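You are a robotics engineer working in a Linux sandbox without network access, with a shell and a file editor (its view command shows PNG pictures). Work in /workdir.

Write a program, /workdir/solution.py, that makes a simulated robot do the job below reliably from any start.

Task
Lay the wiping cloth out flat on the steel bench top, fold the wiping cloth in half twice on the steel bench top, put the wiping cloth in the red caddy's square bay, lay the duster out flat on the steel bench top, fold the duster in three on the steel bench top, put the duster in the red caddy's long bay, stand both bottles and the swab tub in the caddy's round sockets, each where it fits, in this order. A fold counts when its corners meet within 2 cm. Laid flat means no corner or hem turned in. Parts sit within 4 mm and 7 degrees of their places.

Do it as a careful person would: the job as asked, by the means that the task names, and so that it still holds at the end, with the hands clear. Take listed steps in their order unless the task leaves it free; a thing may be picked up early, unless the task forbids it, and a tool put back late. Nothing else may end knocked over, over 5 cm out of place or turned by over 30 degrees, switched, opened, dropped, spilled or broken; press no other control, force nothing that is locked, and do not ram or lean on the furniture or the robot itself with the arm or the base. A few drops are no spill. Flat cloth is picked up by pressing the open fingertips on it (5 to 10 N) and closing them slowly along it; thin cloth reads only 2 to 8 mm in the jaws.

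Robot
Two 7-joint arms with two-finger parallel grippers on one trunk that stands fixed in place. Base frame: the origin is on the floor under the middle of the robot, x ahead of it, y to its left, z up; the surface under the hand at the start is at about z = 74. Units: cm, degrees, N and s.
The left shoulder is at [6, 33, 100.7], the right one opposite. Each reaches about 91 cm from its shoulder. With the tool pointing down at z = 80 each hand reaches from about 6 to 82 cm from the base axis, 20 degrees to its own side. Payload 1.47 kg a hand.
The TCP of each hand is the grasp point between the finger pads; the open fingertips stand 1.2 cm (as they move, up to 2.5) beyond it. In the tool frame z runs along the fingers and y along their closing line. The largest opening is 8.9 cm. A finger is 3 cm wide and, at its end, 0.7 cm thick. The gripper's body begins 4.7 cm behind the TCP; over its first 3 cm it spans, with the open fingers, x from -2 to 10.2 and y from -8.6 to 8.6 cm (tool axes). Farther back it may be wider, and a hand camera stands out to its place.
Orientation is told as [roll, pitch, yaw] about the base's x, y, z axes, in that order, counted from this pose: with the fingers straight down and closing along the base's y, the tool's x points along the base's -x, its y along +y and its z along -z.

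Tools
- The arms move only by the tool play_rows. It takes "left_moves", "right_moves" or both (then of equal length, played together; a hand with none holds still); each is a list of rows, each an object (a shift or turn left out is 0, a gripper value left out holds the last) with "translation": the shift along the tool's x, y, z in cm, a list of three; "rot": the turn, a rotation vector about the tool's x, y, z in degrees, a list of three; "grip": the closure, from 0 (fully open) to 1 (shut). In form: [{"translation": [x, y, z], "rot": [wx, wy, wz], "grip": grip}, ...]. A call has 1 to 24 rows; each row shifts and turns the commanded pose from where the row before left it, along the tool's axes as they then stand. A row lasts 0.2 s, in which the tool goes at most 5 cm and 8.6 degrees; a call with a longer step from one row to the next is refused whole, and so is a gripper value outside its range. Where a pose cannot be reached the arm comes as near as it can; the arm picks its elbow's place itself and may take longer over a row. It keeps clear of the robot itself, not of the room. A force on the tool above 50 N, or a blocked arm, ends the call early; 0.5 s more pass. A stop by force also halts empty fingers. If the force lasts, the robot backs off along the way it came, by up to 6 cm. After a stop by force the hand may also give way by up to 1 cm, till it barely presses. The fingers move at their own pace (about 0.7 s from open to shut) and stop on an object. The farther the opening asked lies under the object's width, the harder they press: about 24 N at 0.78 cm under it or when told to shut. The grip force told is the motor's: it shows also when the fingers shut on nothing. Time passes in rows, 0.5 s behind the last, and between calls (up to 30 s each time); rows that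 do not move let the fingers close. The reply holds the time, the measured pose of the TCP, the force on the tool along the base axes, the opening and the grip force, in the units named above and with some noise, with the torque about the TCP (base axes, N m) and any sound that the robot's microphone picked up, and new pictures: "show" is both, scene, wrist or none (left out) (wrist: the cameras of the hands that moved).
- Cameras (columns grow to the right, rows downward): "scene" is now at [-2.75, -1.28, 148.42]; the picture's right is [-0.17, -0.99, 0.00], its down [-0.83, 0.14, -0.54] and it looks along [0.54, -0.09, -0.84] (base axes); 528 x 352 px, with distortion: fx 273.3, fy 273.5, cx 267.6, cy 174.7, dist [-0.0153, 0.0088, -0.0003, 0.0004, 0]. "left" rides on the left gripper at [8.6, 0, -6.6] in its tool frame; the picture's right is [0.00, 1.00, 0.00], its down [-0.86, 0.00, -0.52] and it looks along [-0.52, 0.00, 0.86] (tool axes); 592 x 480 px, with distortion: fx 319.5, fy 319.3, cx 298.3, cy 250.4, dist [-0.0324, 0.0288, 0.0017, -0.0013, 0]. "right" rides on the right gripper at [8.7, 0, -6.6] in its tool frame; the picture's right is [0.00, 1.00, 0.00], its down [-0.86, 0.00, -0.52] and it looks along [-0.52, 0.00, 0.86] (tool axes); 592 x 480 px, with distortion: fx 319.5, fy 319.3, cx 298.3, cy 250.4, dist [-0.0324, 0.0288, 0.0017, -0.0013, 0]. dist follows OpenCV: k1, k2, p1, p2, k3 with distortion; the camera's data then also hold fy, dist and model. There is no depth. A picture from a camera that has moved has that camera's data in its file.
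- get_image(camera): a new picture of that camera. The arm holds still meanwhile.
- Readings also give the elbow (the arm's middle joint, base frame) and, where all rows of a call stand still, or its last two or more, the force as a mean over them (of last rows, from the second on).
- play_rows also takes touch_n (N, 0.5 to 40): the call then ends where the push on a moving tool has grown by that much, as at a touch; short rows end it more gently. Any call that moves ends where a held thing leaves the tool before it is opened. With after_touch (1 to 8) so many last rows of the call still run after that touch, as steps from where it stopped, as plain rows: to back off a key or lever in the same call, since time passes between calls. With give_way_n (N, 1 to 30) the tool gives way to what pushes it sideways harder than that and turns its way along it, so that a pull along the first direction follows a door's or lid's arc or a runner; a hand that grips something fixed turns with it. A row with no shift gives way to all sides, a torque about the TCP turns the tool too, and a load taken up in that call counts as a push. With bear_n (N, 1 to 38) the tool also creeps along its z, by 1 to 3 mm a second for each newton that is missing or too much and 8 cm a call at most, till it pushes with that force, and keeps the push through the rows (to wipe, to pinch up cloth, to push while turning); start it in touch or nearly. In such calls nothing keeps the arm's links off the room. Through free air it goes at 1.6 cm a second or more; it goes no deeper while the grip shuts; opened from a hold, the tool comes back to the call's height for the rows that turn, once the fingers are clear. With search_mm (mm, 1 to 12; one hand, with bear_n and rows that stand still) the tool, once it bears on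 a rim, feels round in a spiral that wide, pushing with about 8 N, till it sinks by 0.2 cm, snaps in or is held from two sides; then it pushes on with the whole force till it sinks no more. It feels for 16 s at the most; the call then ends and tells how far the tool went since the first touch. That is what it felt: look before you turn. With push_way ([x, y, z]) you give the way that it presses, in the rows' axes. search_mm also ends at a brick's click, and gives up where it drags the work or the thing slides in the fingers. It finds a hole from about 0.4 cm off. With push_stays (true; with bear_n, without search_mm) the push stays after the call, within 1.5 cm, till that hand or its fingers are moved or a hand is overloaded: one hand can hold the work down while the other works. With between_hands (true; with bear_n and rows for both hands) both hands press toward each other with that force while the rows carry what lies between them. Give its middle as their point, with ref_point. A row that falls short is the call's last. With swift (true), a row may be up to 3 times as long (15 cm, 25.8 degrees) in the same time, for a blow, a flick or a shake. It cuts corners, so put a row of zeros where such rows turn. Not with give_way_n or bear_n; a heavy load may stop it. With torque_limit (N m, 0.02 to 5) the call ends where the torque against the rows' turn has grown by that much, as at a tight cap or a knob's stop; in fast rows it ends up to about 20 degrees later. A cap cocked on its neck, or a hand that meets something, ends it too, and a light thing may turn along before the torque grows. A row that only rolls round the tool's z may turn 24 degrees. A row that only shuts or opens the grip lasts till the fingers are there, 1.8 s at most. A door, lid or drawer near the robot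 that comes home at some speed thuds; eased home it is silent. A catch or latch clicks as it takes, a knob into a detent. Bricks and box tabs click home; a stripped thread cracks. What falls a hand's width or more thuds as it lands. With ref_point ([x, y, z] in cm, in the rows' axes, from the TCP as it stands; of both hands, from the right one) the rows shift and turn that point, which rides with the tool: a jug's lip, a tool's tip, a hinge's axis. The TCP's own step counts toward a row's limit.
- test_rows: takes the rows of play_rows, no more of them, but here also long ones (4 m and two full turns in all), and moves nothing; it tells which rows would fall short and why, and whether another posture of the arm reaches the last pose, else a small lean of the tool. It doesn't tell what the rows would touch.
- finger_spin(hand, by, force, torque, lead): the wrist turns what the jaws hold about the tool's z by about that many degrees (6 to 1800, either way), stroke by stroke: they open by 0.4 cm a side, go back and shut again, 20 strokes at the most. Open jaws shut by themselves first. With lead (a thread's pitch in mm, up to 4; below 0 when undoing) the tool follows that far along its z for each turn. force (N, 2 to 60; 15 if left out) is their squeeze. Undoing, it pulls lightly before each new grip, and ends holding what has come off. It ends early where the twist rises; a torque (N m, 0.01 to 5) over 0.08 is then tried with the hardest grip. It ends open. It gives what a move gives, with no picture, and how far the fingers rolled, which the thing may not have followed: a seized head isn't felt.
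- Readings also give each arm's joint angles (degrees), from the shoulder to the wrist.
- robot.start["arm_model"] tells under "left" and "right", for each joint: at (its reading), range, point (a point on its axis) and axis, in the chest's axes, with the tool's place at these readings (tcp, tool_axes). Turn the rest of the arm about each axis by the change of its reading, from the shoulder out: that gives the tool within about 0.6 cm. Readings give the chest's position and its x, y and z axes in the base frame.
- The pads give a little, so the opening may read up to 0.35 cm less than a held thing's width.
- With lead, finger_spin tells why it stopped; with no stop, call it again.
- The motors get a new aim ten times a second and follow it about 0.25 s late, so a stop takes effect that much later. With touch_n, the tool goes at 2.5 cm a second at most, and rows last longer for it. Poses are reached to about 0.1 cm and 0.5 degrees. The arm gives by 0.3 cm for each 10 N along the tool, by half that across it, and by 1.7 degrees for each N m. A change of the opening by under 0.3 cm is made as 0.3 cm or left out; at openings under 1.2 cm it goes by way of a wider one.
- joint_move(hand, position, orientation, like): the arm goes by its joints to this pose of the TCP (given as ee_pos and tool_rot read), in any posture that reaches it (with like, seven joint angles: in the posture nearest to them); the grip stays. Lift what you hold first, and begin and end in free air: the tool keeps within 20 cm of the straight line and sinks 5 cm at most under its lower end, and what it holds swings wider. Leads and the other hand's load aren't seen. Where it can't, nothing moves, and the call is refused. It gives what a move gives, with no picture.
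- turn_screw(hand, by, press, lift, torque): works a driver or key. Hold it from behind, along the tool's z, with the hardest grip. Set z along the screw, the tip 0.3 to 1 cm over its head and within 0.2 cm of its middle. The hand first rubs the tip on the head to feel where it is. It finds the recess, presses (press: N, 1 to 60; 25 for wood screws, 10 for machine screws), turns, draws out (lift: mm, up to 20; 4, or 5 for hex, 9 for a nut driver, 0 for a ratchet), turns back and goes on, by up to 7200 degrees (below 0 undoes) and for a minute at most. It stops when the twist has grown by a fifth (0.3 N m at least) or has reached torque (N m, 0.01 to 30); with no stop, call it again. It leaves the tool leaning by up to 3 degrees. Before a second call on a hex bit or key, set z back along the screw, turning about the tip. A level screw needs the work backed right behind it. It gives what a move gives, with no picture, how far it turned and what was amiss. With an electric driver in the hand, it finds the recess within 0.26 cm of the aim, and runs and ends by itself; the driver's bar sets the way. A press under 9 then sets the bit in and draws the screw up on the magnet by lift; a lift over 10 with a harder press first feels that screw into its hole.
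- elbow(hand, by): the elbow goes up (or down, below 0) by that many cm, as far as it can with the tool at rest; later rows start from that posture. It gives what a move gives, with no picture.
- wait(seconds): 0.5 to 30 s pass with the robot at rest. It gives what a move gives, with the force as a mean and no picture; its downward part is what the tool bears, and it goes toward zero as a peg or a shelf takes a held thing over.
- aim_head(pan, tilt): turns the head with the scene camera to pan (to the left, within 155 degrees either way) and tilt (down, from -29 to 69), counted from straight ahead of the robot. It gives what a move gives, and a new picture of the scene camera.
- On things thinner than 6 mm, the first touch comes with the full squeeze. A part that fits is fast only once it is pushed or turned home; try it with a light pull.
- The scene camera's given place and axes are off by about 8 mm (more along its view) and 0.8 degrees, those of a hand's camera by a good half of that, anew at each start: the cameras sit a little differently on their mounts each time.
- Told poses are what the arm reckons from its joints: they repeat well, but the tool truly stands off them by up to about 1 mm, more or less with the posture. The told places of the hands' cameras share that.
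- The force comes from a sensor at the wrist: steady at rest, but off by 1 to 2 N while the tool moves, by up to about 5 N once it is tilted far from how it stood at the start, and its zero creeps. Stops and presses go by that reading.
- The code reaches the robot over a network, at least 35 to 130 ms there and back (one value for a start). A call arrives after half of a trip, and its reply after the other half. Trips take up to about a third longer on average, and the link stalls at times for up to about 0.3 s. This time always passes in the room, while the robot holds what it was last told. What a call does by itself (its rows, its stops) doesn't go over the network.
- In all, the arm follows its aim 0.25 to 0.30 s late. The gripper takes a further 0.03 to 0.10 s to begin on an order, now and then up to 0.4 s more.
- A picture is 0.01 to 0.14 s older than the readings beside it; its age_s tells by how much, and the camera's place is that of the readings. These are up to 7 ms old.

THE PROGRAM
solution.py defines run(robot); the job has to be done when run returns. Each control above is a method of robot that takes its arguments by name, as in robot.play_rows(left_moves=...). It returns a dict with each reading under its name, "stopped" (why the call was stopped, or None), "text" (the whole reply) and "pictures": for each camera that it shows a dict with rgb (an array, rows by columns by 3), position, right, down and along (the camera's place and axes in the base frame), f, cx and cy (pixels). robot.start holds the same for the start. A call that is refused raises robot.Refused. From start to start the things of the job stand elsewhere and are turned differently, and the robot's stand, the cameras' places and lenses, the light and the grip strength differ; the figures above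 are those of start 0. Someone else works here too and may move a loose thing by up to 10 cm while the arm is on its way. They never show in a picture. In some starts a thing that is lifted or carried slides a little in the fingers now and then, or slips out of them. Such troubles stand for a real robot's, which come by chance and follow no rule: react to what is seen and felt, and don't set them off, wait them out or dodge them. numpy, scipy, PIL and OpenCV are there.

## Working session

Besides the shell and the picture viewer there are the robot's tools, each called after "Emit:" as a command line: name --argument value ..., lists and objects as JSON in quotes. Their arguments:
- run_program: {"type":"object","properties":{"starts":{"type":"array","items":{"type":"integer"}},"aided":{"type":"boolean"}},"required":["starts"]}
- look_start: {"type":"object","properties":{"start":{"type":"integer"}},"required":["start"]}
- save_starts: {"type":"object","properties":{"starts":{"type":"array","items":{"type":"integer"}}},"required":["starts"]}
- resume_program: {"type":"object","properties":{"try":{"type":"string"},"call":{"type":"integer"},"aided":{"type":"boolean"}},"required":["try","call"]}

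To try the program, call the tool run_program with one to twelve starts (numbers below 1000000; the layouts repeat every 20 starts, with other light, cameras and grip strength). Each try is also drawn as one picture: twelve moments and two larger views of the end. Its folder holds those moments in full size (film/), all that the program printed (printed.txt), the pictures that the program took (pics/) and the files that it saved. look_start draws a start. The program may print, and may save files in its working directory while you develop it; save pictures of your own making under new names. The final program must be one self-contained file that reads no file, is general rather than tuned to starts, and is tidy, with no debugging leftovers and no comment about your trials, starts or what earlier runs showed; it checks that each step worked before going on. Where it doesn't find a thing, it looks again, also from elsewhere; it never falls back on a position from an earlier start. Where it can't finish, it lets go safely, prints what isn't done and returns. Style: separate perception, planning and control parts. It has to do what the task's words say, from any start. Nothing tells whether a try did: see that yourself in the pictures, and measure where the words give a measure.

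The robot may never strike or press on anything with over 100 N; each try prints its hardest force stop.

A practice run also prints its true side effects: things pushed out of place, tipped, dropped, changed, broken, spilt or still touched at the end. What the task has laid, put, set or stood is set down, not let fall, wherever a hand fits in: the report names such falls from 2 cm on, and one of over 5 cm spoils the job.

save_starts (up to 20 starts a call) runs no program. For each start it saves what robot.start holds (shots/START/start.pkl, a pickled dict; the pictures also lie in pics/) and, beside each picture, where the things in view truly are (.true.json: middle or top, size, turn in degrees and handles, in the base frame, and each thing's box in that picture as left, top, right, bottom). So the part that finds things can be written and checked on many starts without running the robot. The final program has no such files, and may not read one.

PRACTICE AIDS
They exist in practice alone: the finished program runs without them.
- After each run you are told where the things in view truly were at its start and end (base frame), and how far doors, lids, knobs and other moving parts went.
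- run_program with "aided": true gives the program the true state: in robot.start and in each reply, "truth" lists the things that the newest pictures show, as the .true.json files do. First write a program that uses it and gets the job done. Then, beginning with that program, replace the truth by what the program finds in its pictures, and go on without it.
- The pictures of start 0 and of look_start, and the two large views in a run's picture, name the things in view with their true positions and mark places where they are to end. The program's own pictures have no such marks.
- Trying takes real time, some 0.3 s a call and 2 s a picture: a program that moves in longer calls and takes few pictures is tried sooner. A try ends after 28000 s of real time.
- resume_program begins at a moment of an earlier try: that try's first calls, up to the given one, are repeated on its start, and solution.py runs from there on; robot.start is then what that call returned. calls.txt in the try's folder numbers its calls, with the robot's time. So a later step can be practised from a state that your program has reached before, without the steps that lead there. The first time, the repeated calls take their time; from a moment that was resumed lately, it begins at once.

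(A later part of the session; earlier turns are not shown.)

```bash
cd /workdir && cat src/f_plan.py src/g_clothplan.py src/g_roundplan.py
```

```text
# ================================================================ planning

SHOULDERS = {"left": np.array([6.0, 33.0, 100.7]), "right": np.array([6.0, -33.0, 100.7])}
UPPER_ARM, FOREARM, WRIST_BEHIND, WRIST_ASIDE = 29.8, 35.1, 24.7, 7.6
NEAREST = 22.5
FINGERTIP = 2.45
WIDEST = 8.9
TRAVEL_HEIGHT = TABLE + 16.0


@dataclass
class Pose:
    """A hand: the point between its shut fingertips, its turn about the vertical, the way its fingers
    swing out of the vertical (a level vector in degrees), and its opening (None keeps it)."""
    tip: np.ndarray
    yaw: float
    lean: np.ndarray = field(default_factory=lambda: np.zeros(2))
    gap: float = None

    @property
    def axes(self):
        tilt = Rotation.from_rotvec([self.lean[1], -self.lean[0], 0], degrees=True)
        return (tilt * Rotation.from_euler("z", self.yaw, degrees=True)).as_matrix() @ np.diag([-1.0, 1.0, -1.0])

    @property
    def tcp(self):
        return self.tip - FINGERTIP * self.axes[:, 2]

    @property
    def xy(self):
        return self.tip[:2]

    def but(self, **changes):
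        return replace(self, **changes)

    def moved(self, shift=(0.0, 0.0), up=0.0):
        return self.but(tip=self.tip + at(shift, up))

    def raised_to(self, z):
        return self.but(tip=at(self.tip, z))

    def blend(self, other, share):
        return Pose(self.tip + share * (other.tip - self.tip), self.yaw + share * (other.yaw - self.yaw),
                    self.lean + share * (other.lean - self.lean), other.gap)


def fingers_short(gap):
    """How far the fingertips draw back as the hand opens."""
    return FINGERTIP - float(np.interp(gap, [0, 2.2, 4.0, 6.2, 8.9], [2.44, 2.53, 2.44, 2.08, 1.25]))


def wrist_of(hand, pose):
    along = pose.axes[:, 2]
    behind = pose.tcp - WRIST_BEHIND * along
    back = SHOULDERS[hand] - behind
    return behind + WRIST_ASIDE * unit(back - (back @ along) * along)


def too_near(hand, pose):
    return apart((pose.tcp - WRIST_BEHIND * pose.axes[:, 2])[:2], SHOULDERS[hand][:2]) < NEAREST


def in_reach(hand, pose):
    return apart(wrist_of(hand, pose), SHOULDERS[hand]) < UPPER_ARM + FOREARM - 1.5 and not too_near(hand, pose)


def within_reach(hand, pose):
    """The pose, leaning from or toward the shoulder as much as it takes to reach it."""
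    way = unit(pose.xy - SHOULDERS[hand][:2]) * (-1 if too_near(hand, pose) else 1)
    for lean in range(0, 50, 2):
        leaning = pose.but(lean=pose.lean + lean * way)
        if in_reach(hand, leaning):
            break
    return leaning


def middle_yaw(hand, place):
    """The yaw in the middle of the wrist's range."""
    return 180 + heading(np.asarray(place)[:2] - SHOULDERS[hand][:2])


def wrist_strain(hand, pose):
    return abs(pose.yaw - middle_yaw(hand, pose.tip))


def upright_posture(hand, pose):
    """Rough joint angles for a pose, with the elbow above the line from the shoulder to the hand."""
    side = 1 if hand == "left" else -1
    to_wrist = wrist_of(hand, pose) - SHOULDERS[hand]
    span = min(apart(to_wrist, 0), UPPER_ARM + FOREARM)
    rise = math.degrees(math.asin(to_wrist[2] / apart(to_wrist, 0)))
    at_shoulder = math.degrees(math.acos((UPPER_ARM ** 2 + span ** 2 - FOREARM ** 2) / (2 * UPPER_ARM * span)))
    at_elbow = math.degrees(math.acos((UPPER_ARM ** 2 + FOREARM ** 2 - span ** 2) / (2 * UPPER_ARM * FOREARM)))
    pitch, bend = 80 - rise - at_shoulder, 198 - at_elbow
    lean = pose.lean @ unit(to_wrist[:2])
    return [-side * heading(to_wrist), pitch, 0.0, bend, 0.0, 180 - pitch - bend - lean,
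            side * (pose.yaw - middle_yaw(hand, pose.tip))]


def closing_yaw(hand, place, direction):
    """The easiest yaw at which the fingers close along a direction."""
    return wrap(heading(direction) - 90, middle_yaw(hand, place), 180)


def bulk(hand, pose):
    """Spheres (x, y, z, radius) that hold a hand, its camera and its forearm."""
    half = (WIDEST if pose.gap is None else pose.gap) / 2
    own = np.array([[0, half, 1, 1.6], [0, -half, 1, 1.6], [0, half, -2, 1.8], [0, -half, -2, 1.8],
                    [0, half + 1.6, -6, 2.4], [0, -half - 1.6, -6, 2.4], [8.6, 0, -7.8, 3.2], [6, 0, -11, 3.0],
                    [0, 0, -12, 5.4], [0, 0, -16, 5.4], [0, 0, -20, 5.4], [0, 0, -25, 5.4]], float)
    own[:, :3] = pose.tcp + own[:, :3] @ pose.axes.T
    wrist = wrist_of(hand, pose)
    span = min(apart(wrist, SHOULDERS[hand]), UPPER_ARM + FOREARM)
    back = unit(SHOULDERS[hand] - wrist)
    along = (FOREARM ** 2 + span ** 2 - UPPER_ARM ** 2) / (2 * span)
    elbow = wrist + along * back + math.sqrt(max(FOREARM ** 2 - along ** 2, 0)) * unit([0, 0, 1] - back[2] * back)
    return np.vstack([own, [[*(wrist + share * (elbow - wrist)), 6.0] for share in (0, 0.2, 0.4, 0.6, 0.8)]])


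def room_between(first, second):
    """The smallest gap between two sets of spheres."""
    return float((np.linalg.norm(first[:, None, :3] - second[:, :3], axis=2) - first[:, 3:] - second[:, 3]).min())


def hands_room(poses):
    return room_between(*(bulk(hand, poses[hand]) for hand in HANDS))


def view_pose(hand, place, yaw, height):
    """A pose from which the hand's camera, `height` above the bench, has a place in the middle of its free view."""
    pose = Pose(at(place, TABLE + height - 9.0), yaw, gap=WIDEST)
    return within_reach(hand, pose.moved(-toward(yaw) * (0.33 * height - 8.6)))


def aside(hand, pose):
    """A place on the hand's own side where it can turn freely."""
    return Pose(np.array([38.0, 38.0 if hand == "left" else -20.0, max(pose.tip[2], TRAVEL_HEIGHT + 5)]), pose.yaw)


def side_by_side(middle, line, span, yaws):
    """Both hands on a line that runs from the right one to the left one; close hands lean apart."""
    lean = float(np.interp(span, [10, 20], [14, 0]))
    return {hand: Pose(middle + at(way * line * span / 2, 0), yaws[hand], -way * lean * line)
            for hand, way in zip(HANDS, (1, -1))}


@dataclass
class Cloth:
    name: str
    colour: str
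    side: float


WIPING_CLOTH = Cloth("wiping cloth", "blue", 29.7)
DUSTER = Cloth("duster", "yellow", 26.9)
LAY_HEADING = 20.0


@dataclass
class Nip:
    """A way to pinch a tip: how far inside of it, how wide, how hard, and how far the hand goes inward meanwhile."""
    inset: float
    gap: float
    force: float
    shift: float


NIPS = (Nip(1.4, 4.0, 7.0, 0.7), Nip(2.0, 5.2, 9.0, 0.7), Nip(4.0, 4.0, 10.0, 1.2))


def work_centre(bench, caddy):
    """A free place on the bench top where the hands reach all corners of a cloth."""
    y = max(caddy.corners()[:, 1].max() + 25, 3.0)
    near_corner = np.array([0.0, y]) + 19.6 * toward(LAY_HEADING + 135) - SHOULDERS["left"][:2]
    clear_of_shoulder = math.sqrt(max((NEAREST + 0.5) ** 2 - near_corner[1] ** 2, 0)) - near_corner[0]
    return np.array([max(bench.near + 22, 44.0, clear_of_shoulder), y])


def unevenness(patch, quad, cloth):
    """By how many cm a cloth is off lying flat; large where it isn't open."""
    if quad is None or patch.area < 0.87 * cloth.side ** 2:
        return 10.0
    return max(quad.dents.max(), 0.7 * (cloth.side - quad.sides.min()), quad.waviness, 0.4 * quad.skew)


def fold_error(quad, length, width):
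    """By how many cm a folded cloth is off a rectangle of the size that it should have."""
    if quad is None:
        return 10.0
    sides = np.roll(quad.sides, int(quad.sides[0] + quad.sides[2] < quad.sides[1] + quad.sides[3]))
    over = sides - [length, width, length, width]
    return max(1.2 * over.max(), -0.8 * over.min(), 0.8 * quad.dents.max(), 1.2 * quad.waviness, 0.7 * quad.skew)


def pinch_poses(hand, spot, direction, gap):
    """The poses in reach that pinch at a spot along a direction with both fingertips level."""
    yaw = closing_yaw(hand, spot, direction)
    poses = [Pose(at(spot, TABLE), yaw + half, lean * toward(yaw), gap)
             for half in (0, -180, 180) for lean in (0, 6, -6, 12, -12, 20, -20)]
    return [pose for pose in poses if wrist_strain(hand, pose) < 155 and in_reach(hand, pose.moved(up=9))]


def easiest_grips(choices, later=lambda hand, pose: pose):
    """One pose a hand from its choices, or None. `later` tells how the hand will stand at the end."""
    def effort(hand, pose):
        strain = wrist_strain(hand, later(hand, pose))
        return max(strain, wrist_strain(hand, pose)) + 8 * apart(pose.lean, 0) + 1000 * (strain > 155)

    options = [dict(zip(choices, poses)) for poses in itertools.product(*choices.values())]
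    for effort_sum, k in sorted((sum(effort(*item) for item in poses.items()), k) for k, poses in enumerate(options)):
        if effort_sum < 1000 and (len(choices) == 1 or hands_room(options[k]) > 1.6):
            return options[k]
    return None


def by_side(first, second, place=lambda thing: thing):
    """Two things, each for the hand on its side."""
    return dict(zip(HANDS, sorted((first, second), key=lambda thing: -place(thing)[1])))


@dataclass
class Spread:
    """Two grips with the ways from them into the cloth, the hands' turns in the air and the way they then draw."""
    nips: dict
    inward: dict
    grips: dict
    turns: dict
    way: np.ndarray
    flip: bool


def rim_between(patch, a, b):
    steps = abs(a.index - b.index)
    return min(steps, len(patch.outline) - steps) * OUTLINE_STEP


def spread_choices(patch, quad, cloth):
    """Pairs of tips with how much they promise to open the cloth."""
    if quad is not None and patch.area > 0.72 * cloth.side ** 2:
        tips = quad_tips(patch, quad)
        return [(a.quality * b.quality * math.exp(-abs(cloth.side - side) / 3), a, b)
                for a, b, side in zip(tips, tips[1:] + tips[:1], quad.sides)]
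    choices = []
    for a, b in itertools.combinations(find_tips(patch), 2):
        span = apart(a.place, b.place) / cloth.side
        hem = abs(rim_between(patch, a, b) / cloth.side - 1) < 0.25
        fit = 0.5 if span > 1.04 else (1.0 if hem else 0.7) * min(1.0, 0.35 + span)
        choices.append(((0.1 + a.quality) * (0.1 + b.quality) * fit, a, b))
    return choices


def ranked_pairs(patch, quad, cloth, released):
    """Pairs of tips, best first. Taking the cloth again where it was just released gains little."""
    def worth(promise, a, b):
        again = sum(any(apart(tip.place, place) < 6 for place in released) for tip in (a, b))
        squarely = abs(unit(a.place - b.place) @ toward(LAY_HEADING + 90))
        return promise * (0.75 + 0.25 * squarely) * (1.0, 0.9, 0.15)[again]

    return sorted(((worth(*choice), *choice[1:]) for choice in spread_choices(patch, quad, cloth)),
                  key=lambda choice: -choice[0])


def plan_spread(patch, a, b, centre, nip_for, flip=False):
    """How to spread a cloth by these two tips, or None where the hands can't take both."""
    tips = by_side(a, b, lambda tip: tip.place)
    nips = {hand: nip_for(tip) for hand, tip in tips.items()}
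    spots = {hand: tip.place + nips[hand].inset * tip.inward for hand, tip in tips.items()}
    line = unit(spots["left"] - spots["right"])
    if apart(*spots.values()) < 11.5 or line[1] < 0.2:
        return None
    way = toward(LAY_HEADING) * np.sign((patch.middle - a.place) @ across(line) + 1e-6)
    swing = LAY_HEADING + 90 - heading(line)
    out = {"left": toward(LAY_HEADING + 90), "right": toward(LAY_HEADING - 90)}
    turns = {hand: swing + wrap(heading(out[hand] * (-0.4 if flip else 1) + way) - heading(-tip.inward) - swing) for hand, tip in tips.items()}
    way = -way if flip else way
    grips = easiest_grips({hand: pinch_poses(hand, spots[hand], tip.inward, nips[hand].gap) for hand, tip in tips.items()},
                          lambda hand, pose: Pose(at(centre + 12 * out[hand], TABLE), pose.yaw + turns[hand]))
    return Spread(nips, {hand: tip.inward for hand, tip in tips.items()}, grips, turns, way, flip) if grips else None


def plan_smoothing(quad, cloth):
    """Poses, ways out and last openings for smoothing the two neighbouring corners that need it most, or None."""
    def need(k):
        return quad.dents[k] ** 2 + quad.dents[(k + 1) % 4] ** 2 + 0.5 * max(cloth.side - quad.sides[k], 0) ** 2

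    for k in sorted(range(4), key=need, reverse=True):
        corners = by_side(k, (k + 1) % 4, lambda corner: quad.corners[corner])
        outward = {hand: unit(quad.corners[corner] - quad.middle) for hand, corner in corners.items()}
        insets = {hand: float(np.clip(2 * quad.dents[corner] + 2.2, 6.0, 9.0)) for hand, corner in corners.items()}
        poses = easiest_grips({hand: pinch_poses(hand, quad.corners[corner] - insets[hand] * outward[hand], outward[hand], 1.0)
                               for hand, corner in corners.items()})
        if poses:
            return poses, outward, {hand: min(inset + 1.0, 8.6) for hand, inset in insets.items()}
    return None


def drawing_path(end, way, hang, drag, floor=TABLE):
    """Points along which cloth that hangs `hang` below the fingertips is laid down and drawn `drag` further."""
    start = end - way * (hang + drag)
    touch = min(1.5 + drag / 2, 5.0)
    return [at(start, floor + hang + 2.5), at(start + way * touch, floor + hang - 0.5),
            at(end - way * 2.0, floor + 1.6), at(end, floor + 0.8)]


def fold_line(quad, share, way):
    """The line across a quad at a share of its sides that run nearest to `way`.

    Returns its two ends, the way that those sides truly run, and their length."""
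    options = []
    for k in range(4):
        a, b, c, d = np.roll(quad.corners, k, 0)
        options.append((a + share * (d - a), b + share * (c - b), unit(d - a + c - b), (apart(a, d) + apart(b, c)) / 2))
    return max(options, key=lambda option: option[2] @ way)


def line_grips(first, second, gap, inset=2.5):
    """Two grips on a fold line that close across it, or None."""
    line = unit(second - first)
    spots = by_side(first + inset * line, second - inset * line)
    return easiest_grips({hand: pinch_poses(hand, spot, across(line), gap) for hand, spot in spots.items()})


def carried(held, middle, swing=0.0):
    """Hands moved as one, so that the point between their tips is at `middle`, and turned about it."""
    centre = np.mean([pose.tip for pose in held.values()], axis=0)
    turn = Rotation.from_euler("z", swing, degrees=True).as_matrix()
    return {hand: Pose(middle + turn @ (pose.tip - centre), pose.yaw + swing, turn[:2, :2] @ pose.lean)
            for hand, pose in held.items()}


CARRY_HEIGHT = 4.4
CLOTH_ZONE = 33.0


def hand_room(pose, points):
    """The gap between a hand, taken as a stack of boxes, and the nearest of some points."""
    half = pose.gap / 2
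    boxes = np.array([[0, 0, 0.5, 1.5, half + 1.2, 2.0], [0, 0, -3.1, 2.0, half + 3.2, 1.6],
                      [4.1, 0, -6.2, 6.1, 8.6, 1.5], [3.3, 0, -16.5, 8.8, 8.6, 8.8]])
    over = np.abs(((points - pose.tcp) @ pose.axes)[:, None] - boxes[:, :3]) - boxes[:, 3:]
    return float(np.linalg.norm(np.maximum(over, 0), axis=2).min(initial=99.0))


def holding(container, foot, yaw, lean, spare=0.0):
    """The hand round an upright container, leaning away from its camera, with the fingers `spare` wider than it."""
    pose = Pose(np.zeros(3), yaw, -lean * toward(yaw), 2 * container.radius + spare)
    return pose.but(tip=foot + [0, 0, container.grip_height] + FINGERTIP * pose.axes[:, 2])


@dataclass
class Transfer:
    """The grip on a container, the way to above its goal, and the hand at the goal."""
    grip: Pose
    path: list
    end: Pose
    goal: np.ndarray


def carrying_path(container, start, goal, yaws, lean, obstacles):
    """Poses that carry a container round the obstacles, or else over them. None where there is no way."""
    def leg(a, b, first_yaw, last_yaw, z):
        count = math.ceil(max(apart(a, b) / 2.0, abs(last_yaw - first_yaw) / 7.0, 1))
        higher = obstacles[obstacles[:, 2] > z - 1.5, :2]
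        poses = []
        for share in np.linspace(0, 1, count + 1)[1:]:
            foot = at(a + share * (b - a), z)
            pose = holding(container, foot, first_yaw + share * (last_yaw - first_yaw), lean)
            beside = np.hypot(*(higher - foot[:2]).T).min(initial=99.0) - container.radius
            if min(beside, hand_room(pose, obstacles)) < 1.2 or not in_reach("right", pose):
                return None
            poses.append(pose.but(gap=None))
        return poses

    stops = [goal + radius * toward(angle) for radius in (0.1, 9, 14, 20) for angle in range(0, 360, 30)]
    stops.sort(key=lambda stop: apart(start, stop) + apart(stop, goal))
    for z in (TABLE + CARRY_HEIGHT, TABLE + 14.5):
        for stop in stops:
            last = leg(stop, goal, yaws[1], yaws[1], z)
            first = last and leg(start, stop, *yaws, z)
            if first:
                return [holding(container, at(start, z), yaws[0], lean).but(gap=None)] + first + last
    return None


def plan_transfer(container, start, goals, obstacles):
    """How the right hand takes a container to the first of some goals (a foot with yaws) that it can."""
    def usable(foot, yaws, lean, spare):
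        poses = [holding(container, foot, yaw, lean, spare) for yaw in yaws]
        rooms = [min(hand_room(pose, obstacles), 2.0) - 0.002 * wrist_strain("right", pose)
                 if in_reach("right", pose.moved(up=9)) else 0.0 for pose in poses]
        return poses[int(np.argmax(rooms))] if max(rooms) > 0.5 else None

    for lean in range(0, 42, 6):
        turns = np.arange(-90, 91, 15) if lean == 0 else np.arange(-30, 31, 10)
        grip = usable(at(start, TABLE), middle_yaw("right", start) + turns, lean, 3.0)
        for goal, yaws in goals if grip else ():
            end = usable(goal, yaws, lean, 1.8)
            path = end and carrying_path(container, start, goal[:2], (grip.yaw, end.yaw), lean, obstacles)
            if path:
                return Transfer(grip, path, end, goal)
    raise Trouble(f"there is no way to move the {container.name}")


def parking_spots(start, others, bench, caddy, centre):
    """Free places on the bench top clear of the cloths' zone, nearest first, each with the yaws to try there."""
    spots = Grid(np.array([caddy.middle[0], bench.right]), np.array([bench.far, bench.left]), 2.0).points(TABLE)
    free = [spot for spot in spots.reshape(-1, 3)
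            if apart(spot[:2], centre) > CLOTH_ZONE + 3 and bench.margin(spot) > 7 and caddy.gap(spot[:2])[0] > 6.5
            and apart(spot[:2], SHOULDERS["right"][:2]) < 80 and all(apart(spot[:2], other) > 9.5 for other in others)]
    free.sort(key=lambda spot: apart(spot[:2], start) + 3 * max(apart(spot[:2], SHOULDERS["right"][:2]) - 66, 0))
    return [(spot, middle_yaw("right", spot) + np.array([0, -30, 30, -60, 60])) for spot in free[:40:3]]
```

```bash
cd /workdir && cat src/h_arms.py src/i_place.py
```

```text
# ================================================================ control

TIME_ALLOWED = 2000.0
SMALL_TURN = 30.0


class Arms:
    """Moves the two hands and takes pictures."""

    def __init__(self, robot):
        self.robot = robot
        self.readings = dict(robot.start)
        self.mounts = {}
        self.lane = (-41.0, 48.0)
        self.deadline = self.readings["time"] + TIME_ALLOWED

    def call(self, tool, **arguments):
        if self.readings["time"] > self.deadline:
            raise OutOfTime("the job takes too long")
        try:
            reply = getattr(self.robot, tool)(**arguments)
        except self.robot.Refused as refusal:
            raise Trouble(f"{tool} was refused: {refusal}") from refusal
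        self.readings.update(reply)
        return reply

    def look(self, camera):
        picture = self.call("get_image", camera=camera)["pictures"][camera]
        return View(picture, camera, self.mounts.get(camera, np.zeros(6)))

    def opening(self, hand):
        return self.readings[hand + "_grip_width"]

    def force(self, hand):
        return np.array(self.readings[hand + "_wrist_force"], float)

    def pose(self, hand):
        tcp = np.array(self.readings[hand + "_ee_pos"], float)
        turn = Rotation.from_euler("xyz", self.readings[hand + "_tool_rot"], degrees=True)
        along = turn.apply([0, 0, -1])
        lean = unit(along[:2]) * math.degrees(math.acos(min(1.0, -along[2])))
        level = Rotation.from_rotvec([-lean[1], lean[0], 0], degrees=True) * turn
        roll = self.readings[hand + "_joint angles"][6] * (1 if hand == "left" else -1)
        return Pose(tcp + FINGERTIP * along, wrap(heading(level.apply([1, 0, 0])), middle_yaw(hand, tcp) + roll), lean)

    def poses(self, hands=HANDS):
        return {hand: self.pose(hand) for hand in hands}

    def play(self, rows, **options):
        return self.call("play_rows", **{hand + "_moves": moves for hand, moves in rows.items()}, **options)

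    def rows(self, hand, path):
        rows, last = [], self.pose(hand)
        for pose in path:
            rows.append({"translation": (last.axes.T @ (pose.tcp - last.tcp)).tolist(),
                         "rot": Rotation.from_matrix(last.axes.T @ pose.axes).as_rotvec(degrees=True).tolist()})
            if pose.gap is not None:
                rows[-1]["grip"] = closure(pose.gap)
            last = pose
        return rows

    def follow(self, waypoints, step=4.2, turn=7.5, **options):
        """Move through waypoints (hand -> Pose) on straight lines. Returns why it was stopped, or None."""
        last, path = self.poses(waypoints[0]), []
        for goal in waypoints:
            goal = {hand: within_reach(hand, pose) for hand, pose in goal.items()}
            count = max(math.ceil(max(apart(goal[hand].tcp, last[hand].tcp) / step, 1,
                                      math.hypot(goal[hand].yaw - last[hand].yaw,
                                                 apart(goal[hand].lean, last[hand].lean)) / turn)) for hand in goal)
            path += [{hand: last[hand].blend(goal[hand], (k + 1) / count) for hand in goal} for k in range(count)]
            last = goal
        for first in range(0, len(path), 24):
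            part = path[first:first + 24]
            stopped = self.play({hand: self.rows(hand, [row[hand] for row in part]) for hand in last},
                                **options)["stopped"]
            if stopped:
                return stopped
            if any(apart(self.pose(hand).tip, pose.tip) > 1.5 for hand, pose in part[-1].items()):
                return "a hand fell short"
        return None

    def move(self, *waypoints, **options):
        stopped = self.follow(waypoints, **options)
        if stopped:
            raise Trouble(stopped)

    def elbow_out(self, hand):
        """How far the elbow stands sideways off the line from the shoulder to the hand."""
        shoulder = SHOULDERS[hand][:2]
        return abs(across(unit(self.pose(hand).xy - shoulder)) @ (self.readings[hand + "_elbow"][:2] - shoulder))

    def spin(self, yaws):
        """Turn hands on the spot by their joints, which also sets their elbows upright."""
        for hand, yaw in yaws.items():
            pose = self.pose(hand)
            if abs(yaw - pose.yaw) > SMALL_TURN or self.elbow_out(hand) > 9:
                pose = pose.but(yaw=yaw)
                turn = Rotation.from_matrix(pose.axes @ np.diag([-1.0, 1.0, -1.0])).as_euler("xyz", degrees=True)
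                self.call("joint_move", hand=hand, position=pose.tcp.tolist(), orientation=turn.tolist(),
                          like=upright_posture(hand, pose))

    def travel(self, goals):
        """Take hands up, over and down to their goals, keeping them off each other."""
        goals = {hand: within_reach(hand, pose) for hand, pose in goals.items()}
        if any(self.pose(hand).tip[2] < TRAVEL_HEIGHT - 1 for hand in goals):
            self.move({hand: pose.raised_to(max(pose.tip[2], TRAVEL_HEIGHT)) for hand, pose in self.poses(goals).items()})
        over = {hand: pose.raised_to(max(pose.tip[2], TRAVEL_HEIGHT)) for hand, pose in goals.items()}
        yaws = {hand: pose.yaw for hand, pose in goals.items()}
        turned = {hand: self.pose(hand).but(yaw=yaw) for hand, yaw in yaws.items()}
        unturned = {hand: pose.but(yaw=self.pose(hand).yaw) for hand, pose in over.items()}
        if not self._may_spin(turned) or not self._free([turned, over]):
            there = self._free([unturned, over]) and all(wrist_strain(*item) < 165 for item in unturned.items())
            self.move(unturned if there else {hand: aside(hand, pose) for hand, pose in self.poses().items()})
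        self.spin(yaws)
        self.move(over, goals)

    def _may_spin(self, turned):
        now = self.poses()
        spinning = [hand for hand, pose in turned.items() if abs(pose.yaw - now[hand].yaw) > SMALL_TURN]
        return not spinning or (apart(now["left"].xy, now["right"].xy) > 25 and all(
            self.lane[0] < now[hand].xy[1] < self.lane[1] and wrist_strain(hand, turned[hand]) < 165 for hand in spinning))

    def _free(self, waypoints):
        last = self.poses()
        for goal in waypoints:
            goal = {**last, **goal}
            for share in np.linspace(0.1, 1, 10):
                if hands_room({hand: last[hand].blend(goal[hand], share) for hand in HANDS}) < 0.5:
                    return False
            last = goal
        return True

    def open(self, hands, gap):
        self.play({hand: [{"grip": closure(gap)}] * 2 for hand in hands})

    def rise(self, hands, by=8.0):
        self.follow([{hand: pose.moved(up=by) for hand, pose in self.poses(hands).items()}], step=2.5)

    def _onto_cloth(self, poses, top):
        self.follow([{hand: pose.raised_to(top + 0.4 - fingers_short(pose.gap or 0) + 0.025 * apart(pose.lean, 0))
                      for hand, pose in poses.items()}], step=3)

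    def _bear(self, force, *phases):
        """Press on cloth. In each phase the fingers go through some openings while the hands shift evenly."""
        rows = {hand: [{}] * 3 for hand in phases[0]}
        for phase in phases:
            for hand, (gaps, shift) in phase.items():
                step = (self.pose(hand).axes.T @ at(np.divide(shift, len(gaps)), 0)).tolist()
                rows[hand] += [{"grip": closure(gap), "translation": step} for gap in gaps]
        self.play({hand: moves + [{}] * 2 for hand, moves in rows.items()}, bear_n=force)

    def pinch(self, grips, force, top=TABLE + 0.2, shifts=None, slack=0.0):
        """Press the open fingertips on cloth and shut them along it. Tells whether every hand holds some."""
        self._onto_cloth(grips, top)
        self._bear(force, {hand: (np.linspace(pose.gap, 0, 7)[1:], (shifts or {}).get(hand, (0, 0)))
                           for hand, pose in grips.items()})
        for _ in range(3):
            before = {hand: self.opening(hand) for hand in grips}
            if max(before.values()) < 0.35:
                break
            self.play({hand: [{"grip": 1.0}] * 3 for hand in grips}, bear_n=3.0)
            if all(before[hand] - self.opening(hand) < 0.05 for hand in grips):
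                break
        poses = self.poses(grips)
        middle = np.mean([pose.xy for pose in poses.values()], axis=0)
        self.follow([{hand: pose.moved(slack * unit(middle - pose.xy), up=1.5) for hand, pose in poses.items()}], step=0.8)
        return self.hold_cloth(grips)

    def hold_cloth(self, hands):
        return all(self.opening(hand) > 0.09 for hand in hands)

    def smooth(self, poses, outward, gaps, force, pull=0.0, top=TABLE + 0.1):
        """Hold cloth down with one finger and stroke it outward with the other by opening the hand to its gap.

        Two hands first draw the cloth between them straight by `pull` each."""
        self._onto_cloth({hand: pose.but(lean=pose.lean + 1.2 * outward[hand]) for hand, pose in poses.items()}, top)
        middle = np.mean([pose.xy for pose in poses.values()], axis=0)
        begin = {hand: pose.gap or 0.0 for hand, pose in poses.items()}
        draw = {hand: ([begin[hand]] * 3, pull * unit(pose.xy - middle)) for hand, pose in poses.items()}
        stroke = {hand: (np.linspace(begin[hand], gaps[hand], 9)[1:], outward[hand] * (gaps[hand] - begin[hand]) / 2)
                  for hand in poses}
        self._bear(force, *([draw, stroke] if pull else [stroke]))
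        self.rise(poses, 6.0)

    def unpinch(self, hands, gap, force=5.0, top=TABLE):
        """Let go by opening the fingers while they press on the cloth, which draws out the pinched ridge."""
        self._onto_cloth(self.poses(hands), top)
        self._bear(force, dict.fromkeys(hands, (np.linspace(0, gap, 7)[1:], (0, 0))))
        self.rise(hands)

    def let_go(self, hands, gap):
        """Let go by opening the fingers where they are."""
        self.open(hands, gap)
        self.rise(hands)

    def slide(self, hand, grip, shift):
        """Press on a cloth and push it over the bench."""
        self._onto_cloth({hand: grip}, TABLE + 0.5)
        self._bear(4.0, {hand: ([grip.gap] * min(19, math.ceil(apart(shift, 0) / 1.5) + 1), shift)})
        self.rise([hand])

    def tauten(self, longest):
        """Draw the hands apart until the cloth between them is straight. Returns their distance."""
        line = unit(self.pose("left").xy - self.pose("right").xy)

        def span():
            return apart(self.pose("left").xy, self.pose("right").xy)

        def tension():
            return float((self.force("right") - self.force("left"))[:2] @ line) / 2

        def widen(by, **options):
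            self.follow([{hand: self.pose(hand).moved(line * way * by / 2) for hand, way in zip(HANDS, (1, -1))}],
                        **options)

        slack = tension()
        for _ in range(6):
            if span() > longest - 0.3 or not self.hold_cloth(HANDS):
                break
            widen(min(9.0, longest - span()), step=0.2, touch_n=2.2)
            if tension() - slack > 0.6:
                widen(-0.2)
                break
        return span()


def closure(gap):
    return float(np.clip(1 - gap / WIDEST, 0, 1))


# ================================================================ the job

class Workplace:
    """Knows the bench, the caddy, where the containers stand and the free part of the bench top."""

    def __init__(self, arms):
        self.arms = arms
        self.bench = self.caddy = self.centre = None
        self.containers = {}

    def survey(self):
        """Find the bench and the caddy, and set the hands' cameras right by views of the caddy from several sides."""
        arms = self.arms
        arms.travel({"left": Pose(np.array([32.0, 45.0, 106.0]), 0.0), "right": Pose(np.array([35.0, -40.0, 106.0]), 0.0)})
        rough, bench = self.overview()
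        arms.lane = (bench.right + 5, bench.left - 3)
        views = []
        for shift, yaw, height, lean in (((0, 4), 70, 36, 0), ((8, 0), 180, 28, 0), ((12, 0), 180, 34, 25),
                                         ((0, 4), 180, 36, 0), ((0, 2), 290, 36, 0)):
            arms.travel({"right": Pose(at(rough.middle + shift, TABLE + height), yaw, np.array([lean, 0.0]), WIDEST)})
            views.append(arms.look("right"))
        arms.travel({"right": Pose(at([32, rough.middle[1] - 5], TABLE + 34), 180)})
        for yaw in (180, 270):
            arms.travel({"left": Pose(at(rough.middle + [2, 30], TABLE + 34), yaw, np.array([0.0, -20.0]), WIDEST)})
            views.append(arms.look("left"))
        self.caddy, mounts = fit_caddy(views, rough, HANDS)
        arms.mounts.update(mounts)
        dx, dy = self.caddy.middle - rough.middle
        self.bench = Bench(bench.near + dx, bench.far + dx, bench.right + dy, bench.left + dy)
        self.centre = work_centre(self.bench, self.caddy)
        for container in CONTAINERS:
            seen = [xy for xy in (find_container(view, container, self.bench) for view in views) if xy is not None]
            if seen:
                self.containers[container] = min(seen, key=lambda xy: sum(apart(xy, other) for other in seen))

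    def overview(self):
        """The caddy and the bench, roughly, from the head."""
        for aim in (None, (-12, 57), (-25, 52), (0, 50), (-12, 64)):
            if aim:
                self.arms.call("aim_head", pan=aim[0], tilt=aim[1])
            scene = self.arms.look("scene")
            rough = rough_caddy(scene)
            if rough is not None:
                with contextlib.suppress(Trouble):
                    return rough, find_bench(scene, rough)
        raise Trouble("the caddy and the bench are not in view")

    def rest(self, hand):
        """Where a hand waits."""
        y = max(self.centre[1] + 30, 38) if hand == "left" else min(self.centre[1] - 32, -25)
        return Pose(at([36, y], TABLE + 24), 180 if hand == "right" else 270, gap=WIDEST)

    def locate(self, container):
        """Where a container stands; it is looked for if that isn't known."""
        for shift, lean in (((14, 0), 28), ((14, 22), 28), ((14, -14), 28), ((24, 8), 40), ((4, 30), 10), ((4, 0), 10)):
            if container in self.containers:
                break
            spot = self.caddy.middle + shift
            self.arms.travel({"left": self.rest("left"), "right": Pose(at(spot, TABLE + 30), 180, np.array([lean, 0.0]), WIDEST)})
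            seen = find_container(self.arms.look("right"), container, self.bench)
            if seen is not None:
                self.containers[container] = seen
        if container not in self.containers:
            raise Trouble(f"the {container.name} isn't seen standing")
        return self.containers[container]

    def look_at_caddy(self):
        """Find the caddy anew, as it may have been moved. Returns the view."""
        for height, yaw in ((42, 180), (48, 150), (48, 210)):
            self.arms.travel({"left": self.rest("left"), "right": view_pose("right", self.caddy.middle, yaw, height)})
            view = self.arms.look("right")
            for guess in (self.caddy, rough_caddy(view)):
                if guess is not None:
                    with contextlib.suppress(Trouble):
                        self.caddy = fit_caddy([view], replace(guess, half=self.caddy.half))[0]
                        return view
        raise Trouble("the caddy is not in view")

    def socket(self, container):
        """The middle of the floor of a container's socket, from close by."""
        for attempt in range(3):
            near = self.caddy.place(container.socket)
            self.arms.travel({"left": self.rest("left"), "right": Pose(at(near - [4, 0], TRAVEL_HEIGHT), 180, gap=WIDEST)})
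            seen = find_socket(self.arms.look("right"), container, near, 0.8)
            if seen is not None and apart(seen, near) < 0.6:
                return at(seen, CADDY_FLOOR)
            self.look_at_caddy()
        raise Trouble(f"the socket for the {container.name} is not in view")
```

```bash
cd /workdir && cat src/j_cloth.py src/k_round.py
```

```text
class ClothWork:
    """Flattens, folds and stows one cloth."""

    def __init__(self, arms, place, cloth):
        self.arms, self.place, self.cloth = arms, place, cloth
        self.whereabouts = self.doubted = None
        self.released, self.misses = [], 0

    def see(self, height=50.0):
        """The whole cloth, seen from above."""
        arms, bench = self.arms, self.place.bench
        for attempt in range(5):
            if self.whereabouts is None:
                patch = find_patch(arms.look("scene"), self.cloth.colour, bench, 1.0)
                self.whereabouts = self.place.centre if patch is None else patch.middle
            arms.travel({"left": view_pose("left", self.whereabouts, (270, 180)[attempt // 2 % 2], height),
                         "right": self.place.rest("right")})
            patch = find_patch(arms.look("left"), self.cloth.colour, bench)
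            self.whereabouts = None if patch is None else patch.box()[0]
            if patch is not None and patch.whole:
                return patch
            height = min(height + 5, 55)
        raise Trouble(f"the {self.cloth.name} is not in view")

    def approach(self, grips, patch):
        """Bring the hands over their grips. Tells whether the cloth still lies as it was seen."""
        waiting = {hand: self.place.rest(hand) for hand in HANDS if hand not in grips}
        self.arms.travel({**waiting, **{hand: pose.raised_to(TABLE + 9) for hand, pose in grips.items()}})
        hand = next(iter(grips))
        seen_twice = self.doubted is not None and apart(self.doubted, patch.middle) < 0.8
        unmoved = seen_twice or lies_as_seen(patch, self.arms.look(hand), self.cloth.colour, grips[hand].xy)
        self.doubted = None if unmoved else patch.middle
        return unmoved

    def slide_to(self, patch, spot):
        """Push the cloth to a spot by the part of it that goes first."""
        shift = spot - patch.middle
        shift *= min(1.0, 28 / apart(shift, 0))
        inner = patch.grid.places(np.argwhere(patch.inside > min(2.5, 0.8 * patch.inside.max()))[:, ::-1])
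        lead = inner[np.argmax((inner - patch.middle) @ unit(shift) - 0.5 * np.abs((inner - patch.middle) @ across(unit(shift))))]
        for hand in HANDS:
            grips = easiest_grips({hand: [pose for pose in pinch_poses(hand, lead, shift, 1.5)
                                          if in_reach(hand, pose.moved(shift, up=3))]})
            if grips:
                if self.approach(grips, patch):
                    self.arms.slide(hand, grips[hand], shift)
                    self.whereabouts = patch.middle + shift
                return
        raise Trouble(f"the {self.cloth.name} is out of reach")

    def lay_flat(self):
        """Spread and smooth the cloth until it lies flat. Returns its patch and quad."""
        smoothed, stale, widest, last = 0, 0, 0.0, 10.0
        for attempt in range(self.tries):
            patch = self.see()
            quad = fit_quad(patch)
            off = unevenness(patch, quad, self.cloth)
            if off < 0.6 + 0.12 * smoothed + 0.03 * attempt:
                return patch, quad
            stale = 0 if patch.area > 1.08 * widest else stale + 1
            widest = max(widest, patch.area)
            hems_out = off < 4.5 and quad.sides.min() > self.cloth.side - 3.2
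            plan = hems_out and smoothed < 5 and (smoothed < 2 or off < max(last - 0.2, 1.3)) and plan_smoothing(quad, self.cloth)
            if plan:
                self.smooth(patch, *plan)
            elif stale > 2 and patch.area < 0.6 * self.cloth.side ** 2:
                self.shake_loose(patch, attempt)
                stale, widest = 0, 0.0
            else:
                with contextlib.suppress(Slip):
                    self.open_further(patch, quad)
            smoothed, last = smoothed + 1 if plan else 0, off
        raise Trouble(f"the {self.cloth.name} doesn't lie flat")

    def smooth(self, patch, poses, outward, gaps):
        if self.approach(poses, patch):
            self.arms.smooth(poses, outward, gaps, 7.0, pull=0.6)

    def open_further(self, patch, quad):
        centre, pairs = self.place.centre, ranked_pairs(patch, quad, self.cloth, self.released)
        astray = apart(patch.middle, centre) > 10
        for worth, a, b in pairs:
            if worth < (0.7 if astray else 0.0) * pairs[0][0]:
                break
            plan = plan_spread(patch, a, b, centre, lambda tip: self.nip_for(patch, tip), self.flip and patch.area > 0.42 * self.cloth.side ** 2)
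            if plan:
                return self.spread(plan) if self.approach(plan.grips, patch) else None
        return self.slide_to(patch, centre) if astray else self.shake_loose(patch, 0)

    def nip_for(self, patch, tip):
        if self.soft and self.misses == 0 and tip.angle > 65 and patch.area > 0.42 * self.cloth.side ** 2:
            return self.soft
        return NIPS[self.misses % len(NIPS)]

    def spread(self, plan):
        """Pinch two tips, let the cloth hang taut between them and draw it out over the bench."""
        arms, centre, side = self.arms, self.place.centre, self.cloth.side

        def release():
            poses = arms.poses()
            self.released = [pose.xy for pose in poses.values()]
            arms.smooth(poses, {hand: toward(heading(-plan.inward[hand]) + pose.yaw - plan.grips[hand].yaw)
                                for hand, pose in poses.items()}, dict.fromkeys(HANDS, 6.8), 5.0)

        if not arms.pinch(plan.grips, max(nip.force for nip in plan.nips.values()), slack=0.8,
                          shifts={hand: inward * plan.nips[hand].shift for hand, inward in plan.inward.items()}):
            release()
            self.released, self.misses = [], self.misses + 1
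            return
        self.misses, self.whereabouts = 0, centre
        held, line = arms.poses(), toward(LAY_HEADING + 90)
        swing = wrap(heading(line) - heading(held["left"].xy - held["right"].xy))
        span = max(apart(held["left"].xy, held["right"].xy) - 0.8, 10.5)
        yaws = {hand: pose.yaw + swing for hand, pose in held.items()}
        self.carry([{hand: pose.moved(up=14) for hand, pose in held.items()}], step=2.0)
        self.carry([carried(arms.poses(), at(centre, TABLE + 19), swing / 2),
                    side_by_side(at(centre, TABLE + 20), line, span, yaws)], step=3)
        span = arms.tauten(math.sqrt(2) * side - 2)
        for share in (1.0, 0.6, 0.3, 0.0):
            yaws = {hand: pose.yaw + swing + share * (plan.turns[hand] - swing) for hand, pose in held.items()}
            if hands_room(side_by_side(at(centre, TABLE), line, span, yaws)) > 1.5:
                break
        hang = side - 1.5 if span < side - 1 else 0.75 * side
        path = [side_by_side(point, line, span, yaws)
                for point in drawing_path(centre + plan.way * (hang / 2 - 1.5), plan.way, hang, 6.5)]
        self.carry([side_by_side(at(centre, TABLE + hang), line, span, yaws), *path[:1] * 4], step=3)
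        self.carry(path[1:], step=2.2)
        if plan.flip:
            self.released = [pose.xy for pose in arms.poses().values()]
            arms.open(HANDS, 3.0)
            arms.follow([{hand: pose.moved(plan.way * 4.5, up=-0.2) for hand, pose in arms.poses().items()}], step=1.0)
            arms.rise(HANDS)
        else:
            release()

    def carry(self, waypoints, **options):
        """Move with the cloth. Where that fails or a hand loses it, lay it down and give the step up."""
        hands = list(waypoints[0])
        stopped = "the cloth slipped" if not self.arms.hold_cloth(hands) else self.arms.follow(waypoints, **options)
        if stopped or not self.arms.hold_cloth(hands):
            self.put_down()
            raise Slip(f"the {self.cloth.name} had to be put down: {stopped or 'it slipped'}")

    def put_down(self):
        """Lay whatever the hands still hold on the free bench top."""
        arms = self.arms
        holding = [hand for hand in HANDS if arms.hold_cloth([hand]) and arms.opening(hand) < 2.0]
        self.whereabouts, self.released = None, []
        if len(holding) == 1 and arms.pose(holding[0]).tip[2] > TABLE + 6:
            hand = holding[0]
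            other = HANDS[hand == "left"]
            arms.follow([{other: aside(other, arms.pose(other)).but(gap=WIDEST)}])
            way, yaw = toward(90 if hand == "left" else -90), arms.pose(hand).yaw
            path = drawing_path(self.place.centre + 13 * way, way, self.cloth.side, 2.0)
            arms.follow([{hand: Pose(point, yaw)} for point in path], step=3)
        elif holding:
            arms.follow([carried(arms.poses(holding), at(self.place.centre, arms.pose(holding[0]).tip[2])),
                         carried(arms.poses(holding), at(self.place.centre + [8, 0], TABLE + 1.0))], step=3)
        if holding:
            arms.let_go(holding, 5.0)

    def shake_loose(self, patch, choice):
        """Lift the top layer alone near a tip, so that folds fall out, and lay the cloth down again."""
        tips = find_tips(patch)
        for tip in tips[choice % len(tips):] + tips:
            grips = easiest_grips({"left": pinch_poses("left", tip.place + 4.0 * tip.inward, tip.inward, 4.0)})
            if grips:
                if self.approach(grips, patch):
                    if self.arms.pinch(grips, 7.0, TABLE + 0.5):
                        self.arms.rise(["left"], 28.0)
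                    self.put_down()
                return
        self.slide_to(patch, self.place.centre)

    def take_by_line(self, patch, quad, share, way, layers):
        """Pinch a ridge along a fold line. Returns the line's middle, the way across it and the cloth's length that way."""
        arms = self.arms
        for gap, force in self.ridge_nips(layers):
            first, second, way, length = fold_line(quad, share, way)
            grips = line_grips(first, second, gap)
            if grips is None:
                raise Trouble(f"the fold line of the {self.cloth.name} is out of reach")
            if self.approach(grips, patch):
                if arms.pinch(grips, force, TABLE + 0.25 * layers) and (layers == 1 or min(map(arms.opening, HANDS)) > 0.35):
                    return (first + second) / 2, way, length, gap
                arms.unpinch(HANDS, gap + 1.0, force)
            patch = self.see()
            quad = fit_quad(patch)
            if quad is None:
                break
        raise Trouble(f"the {self.cloth.name} can't be taken along its fold line")

    def ridge_nips(self, layers):
        return [(4.5, 7), (4.5, 9), (5.0, 11)] if layers == 1 else [(5.0, 13), (4.6, 17), (5.4, 20), (5.0, 24)]

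    def halve(self, patch, quad, way, layers):
        """Lift the cloth along its middle, so that the halves hang together, and lay them down."""
        middle, now, length, gap = self.take_by_line(patch, quad, 0.5, way, layers)
        swing = wrap(heading(way) - heading(now))
        swing, way = (swing, way) if abs(swing) > 12 else (0.0, now)
        held, hang = self.arms.poses(), (length - gap) / 2
        start = self.place.centre - way * (hang / 2 + 5 - gap / 4)
        path = [(0, hang + 2.5)] * 6 + [(0.7, hang + 1.2), (2.5, hang - 0.5), (hang + 3, 1.2 + 0.3 * layers),
                                        (hang + 5, 0.5 + 0.3 * layers)]
        self.carry([carried(held, at(middle, TABLE + hang + 2.5))], step=1.6)
        self.note("hung")
        self.carry([carried(held, at(start, TABLE + hang + 2.5), swing)], step=1.5, turn=3)
        self.carry([carried(held, at(start + way * along, TABLE + z), swing) for along, z in path], step=1.2)
        self.arms.let_go(HANDS, 3.5)
        self.whereabouts = self.place.centre

    def fold_in_three(self, patch, quad):
        """Lift the cloth along a third and carry that ridge over to the far hem."""
        middle, way, length, gap = self.take_by_line(patch, quad, 1 / 3, toward(LAY_HEADING - 90), 1)
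        held, flap = self.arms.poses(), length / 3 - gap / 2
        hinge = middle + way * flap
        path = [(flap * math.cos(angle), (flap + THIRD_LIFT) * math.sin(angle) + 0.9)
                for angle in np.radians([150, 120, 100, 90, 90, 90, 75, 60, 45, 30, 15, 0])]
        self.carry([carried(held, at(hinge + way * along, TABLE + z)) for along, z in path], step=1.1)
        self.arms.let_go(HANDS, 3.5)
        self.whereabouts = middle + way * length / 2

    def stow(self, patch, bay, gap, force, inset):
        """Take the folded cloth by its near edge, let it hang and lay it into a bay."""
        arms, way = self.arms, toward(self.place.caddy.turn + 180)
        middle, along, length, width = patch.box()
        sides = [along, -along] + [across(along), -across(along)] * (length < 1.5 * width)
        out = max(sides, key=lambda side: side @ toward(LAY_HEADING + 180))
        length = float(np.ptp(patch.outline @ out))
        turn = wrap(heading(way) - heading(out))
        grips = easiest_grips({"right": pinch_poses("right", middle + out * (length / 2 - inset), out, gap)},
                              lambda hand, pose: Pose(at(bay, TABLE), pose.yaw + turn))
        if grips is None:
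            raise Trouble(f"the folded {self.cloth.name} is out of reach")
        if not self.approach(grips, patch):
            raise Slip(f"the {self.cloth.name} was moved")
        arms.pinch(grips, force, TABLE + 0.8)
        held, hang = arms.pose("right"), length - inset - gap / 2
        path = drawing_path(bay + way * (hang - length / 2 + 0.8), way, hang, 1.0, CADDY_FLOOR + 0.3)
        self.carry([{"right": held.moved(-out * hang * 0.3, up=hang * 0.6)},
                    {"right": held.moved(-out * hang * 0.7, up=hang + 6)}], step=1.5)
        self.note("lifted")
        self.carry([{"right": Pose(path[0] + [0, 0, 3], held.yaw + turn)}], step=2.2, turn=5)
        self.carry([{"right": Pose(point, held.yaw + turn)} for point in path[:1] * 4 + path[1:]], step=1.2)
        arms.let_go(["right"], 3.2)

    def note(self, tag):
        pass


THIRD_LIFT = 0.6


class ContainerWork:
    """Moves the bottles and the tub with the right hand."""

    def __init__(self, arms, place):
        self.arms, self.place = arms, place
        self.seated = {}

    def obstacles(self, but):
        feet = {**{other: at(xy, TABLE) for other, xy in self.place.containers.items()}, **self.seated}
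        return np.vstack([np.zeros((0, 3))] + [other.surface(foot) for other, foot in feet.items() if other != but])

    def park(self, container):
        """Stand a container aside if it is in the way of the cloths."""
        place = self.place

        def spots(start):
            others = [xy for other, xy in place.containers.items() if other != container]
            return parking_spots(start, others, place.bench, place.caddy, place.centre)

        for _ in range(4):
            if apart(place.locate(container), place.centre) > CLOTH_ZONE:
                return
            with contextlib.suppress(Slip):
                self.transfer(container, spots)
        raise Trouble(f"the {container.name} can't be moved out of the way")

    def seat(self, container):
        """Stand a container in its socket."""
        place = self.place
        for _ in range(5):
            place.locate(container)
            socket = place.socket(container)
            try:
                self.transfer(container, lambda start: [(socket, place.caddy.turn + np.array([90, 270]))])
            except Slip:
                continue
            if self.is_seated(container, socket):
                self.seated[container] = socket
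                return
        raise Trouble(f"the {container.name} doesn't stand in its socket")

    def is_seated(self, container, socket):
        self.place.containers.pop(container, None)
        for yaw in (self.arms.pose("right").yaw, 180):
            self.arms.travel({"right": Pose(at(socket, TRAVEL_HEIGHT + 1), yaw, gap=WIDEST)})
            seen = find_container(self.arms.look("right"), container, self.place.bench, socket)
            if seen is not None:
                return apart(seen, socket[:2]) < 0.7
        return False

    def transfer(self, container, goals_from):
        arms = self.arms
        plan = self.take(container, goals_from)
        stopped = arms.follow([{"right": plan.path[0]}], step=1.2) or arms.follow([{"right": pose} for pose in plan.path])
        if not self.holds(container):
            self.release(container)
            raise Slip(f"the {container.name} slipped")
        if stopped or not self.set_down(container, plan.end):
            self.put_back(container, plan)
            raise Slip(f"the {container.name} had to be put back")
        self.release(container)
        self.place.containers[container] = plan.goal[:2]

    def take(self, container, goals_from):
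        """Grip a container after a last look from just above it. Returns the plan for moving it."""
        arms, place = self.arms, self.place
        for _ in range(6):
            start = place.locate(container)
            plan = plan_transfer(container, start, goals_from(start), self.obstacles(container))
            clear = container.height - container.grip_height + 5.0
            arms.travel({"left": place.rest("left"), "right": plan.grip.moved(up=clear)})
            seen = find_container(arms.look("right"), container, place.bench, at(start, TABLE))
            if seen is None:
                del place.containers[container]
                continue
            place.containers[container] = seen
            if apart(seen, start) > 1.0:
                continue
            plan.grip = plan.grip.moved(seen - start)
            arms.move({"right": plan.grip.moved(up=clear - 1.5)})
            if not arms.follow([{"right": plan.grip}], step=0.5, touch_n=6.0):
                arms.open(["right"], 2 * container.radius - 1.2)
                if self.holds(container):
                    return plan
            self.release(container)
        raise Trouble(f"the {container.name} can't be gripped")

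    def holds(self, container):
        return abs(self.arms.opening("right") - 2 * container.radius) < 0.6

    def set_down(self, container, end):
        """Lower a held container until it stands. Where it meets a socket's rim, feel for the hole."""
        arms = self.arms
        end = end.but(gap=None)
        arms.follow([{"right": end.moved(up=CARRY_HEIGHT - 0.4)}], step=1.5)
        arms.follow([{"right": end.moved(up=-1.2)}], step=0.3, touch_n=3.0)
        if arms.pose("right").tip[2] > end.tip[2] + 1.7 and self.holds(container):
            arms.play({"right": [{}] * 3}, bear_n=8.0, search_mm=7.0, push_way=(end.axes.T @ [0, 0, -1]).tolist())
            arms.follow([{"right": arms.pose("right").moved(up=0.2)}])
            arms.follow([{"right": arms.pose("right").raised_to(end.tip[2] - 1.2)}], step=0.3, touch_n=3.0)
        return arms.pose("right").tip[2] < end.tip[2] + 1.7

    def put_back(self, container, plan):
        here = self.arms.pose("right")
        reached = int(np.argmin([apart(pose.xy, here.xy) for pose in plan.path]))
        self.arms.follow([{"right": pose} for pose in [here.raised_to(plan.path[0].tip[2])] + plan.path[reached::-1]], step=2.0)
        self.set_down(container, plan.grip)
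        self.release(container)

    def release(self, container):
        self.arms.open(["right"], 2 * container.radius + 1.8)
        self.arms.rise(["right"], max(TRAVEL_HEIGHT - self.arms.pose("right").tip[2], 1.0))
        self.place.containers.pop(container, None)
```

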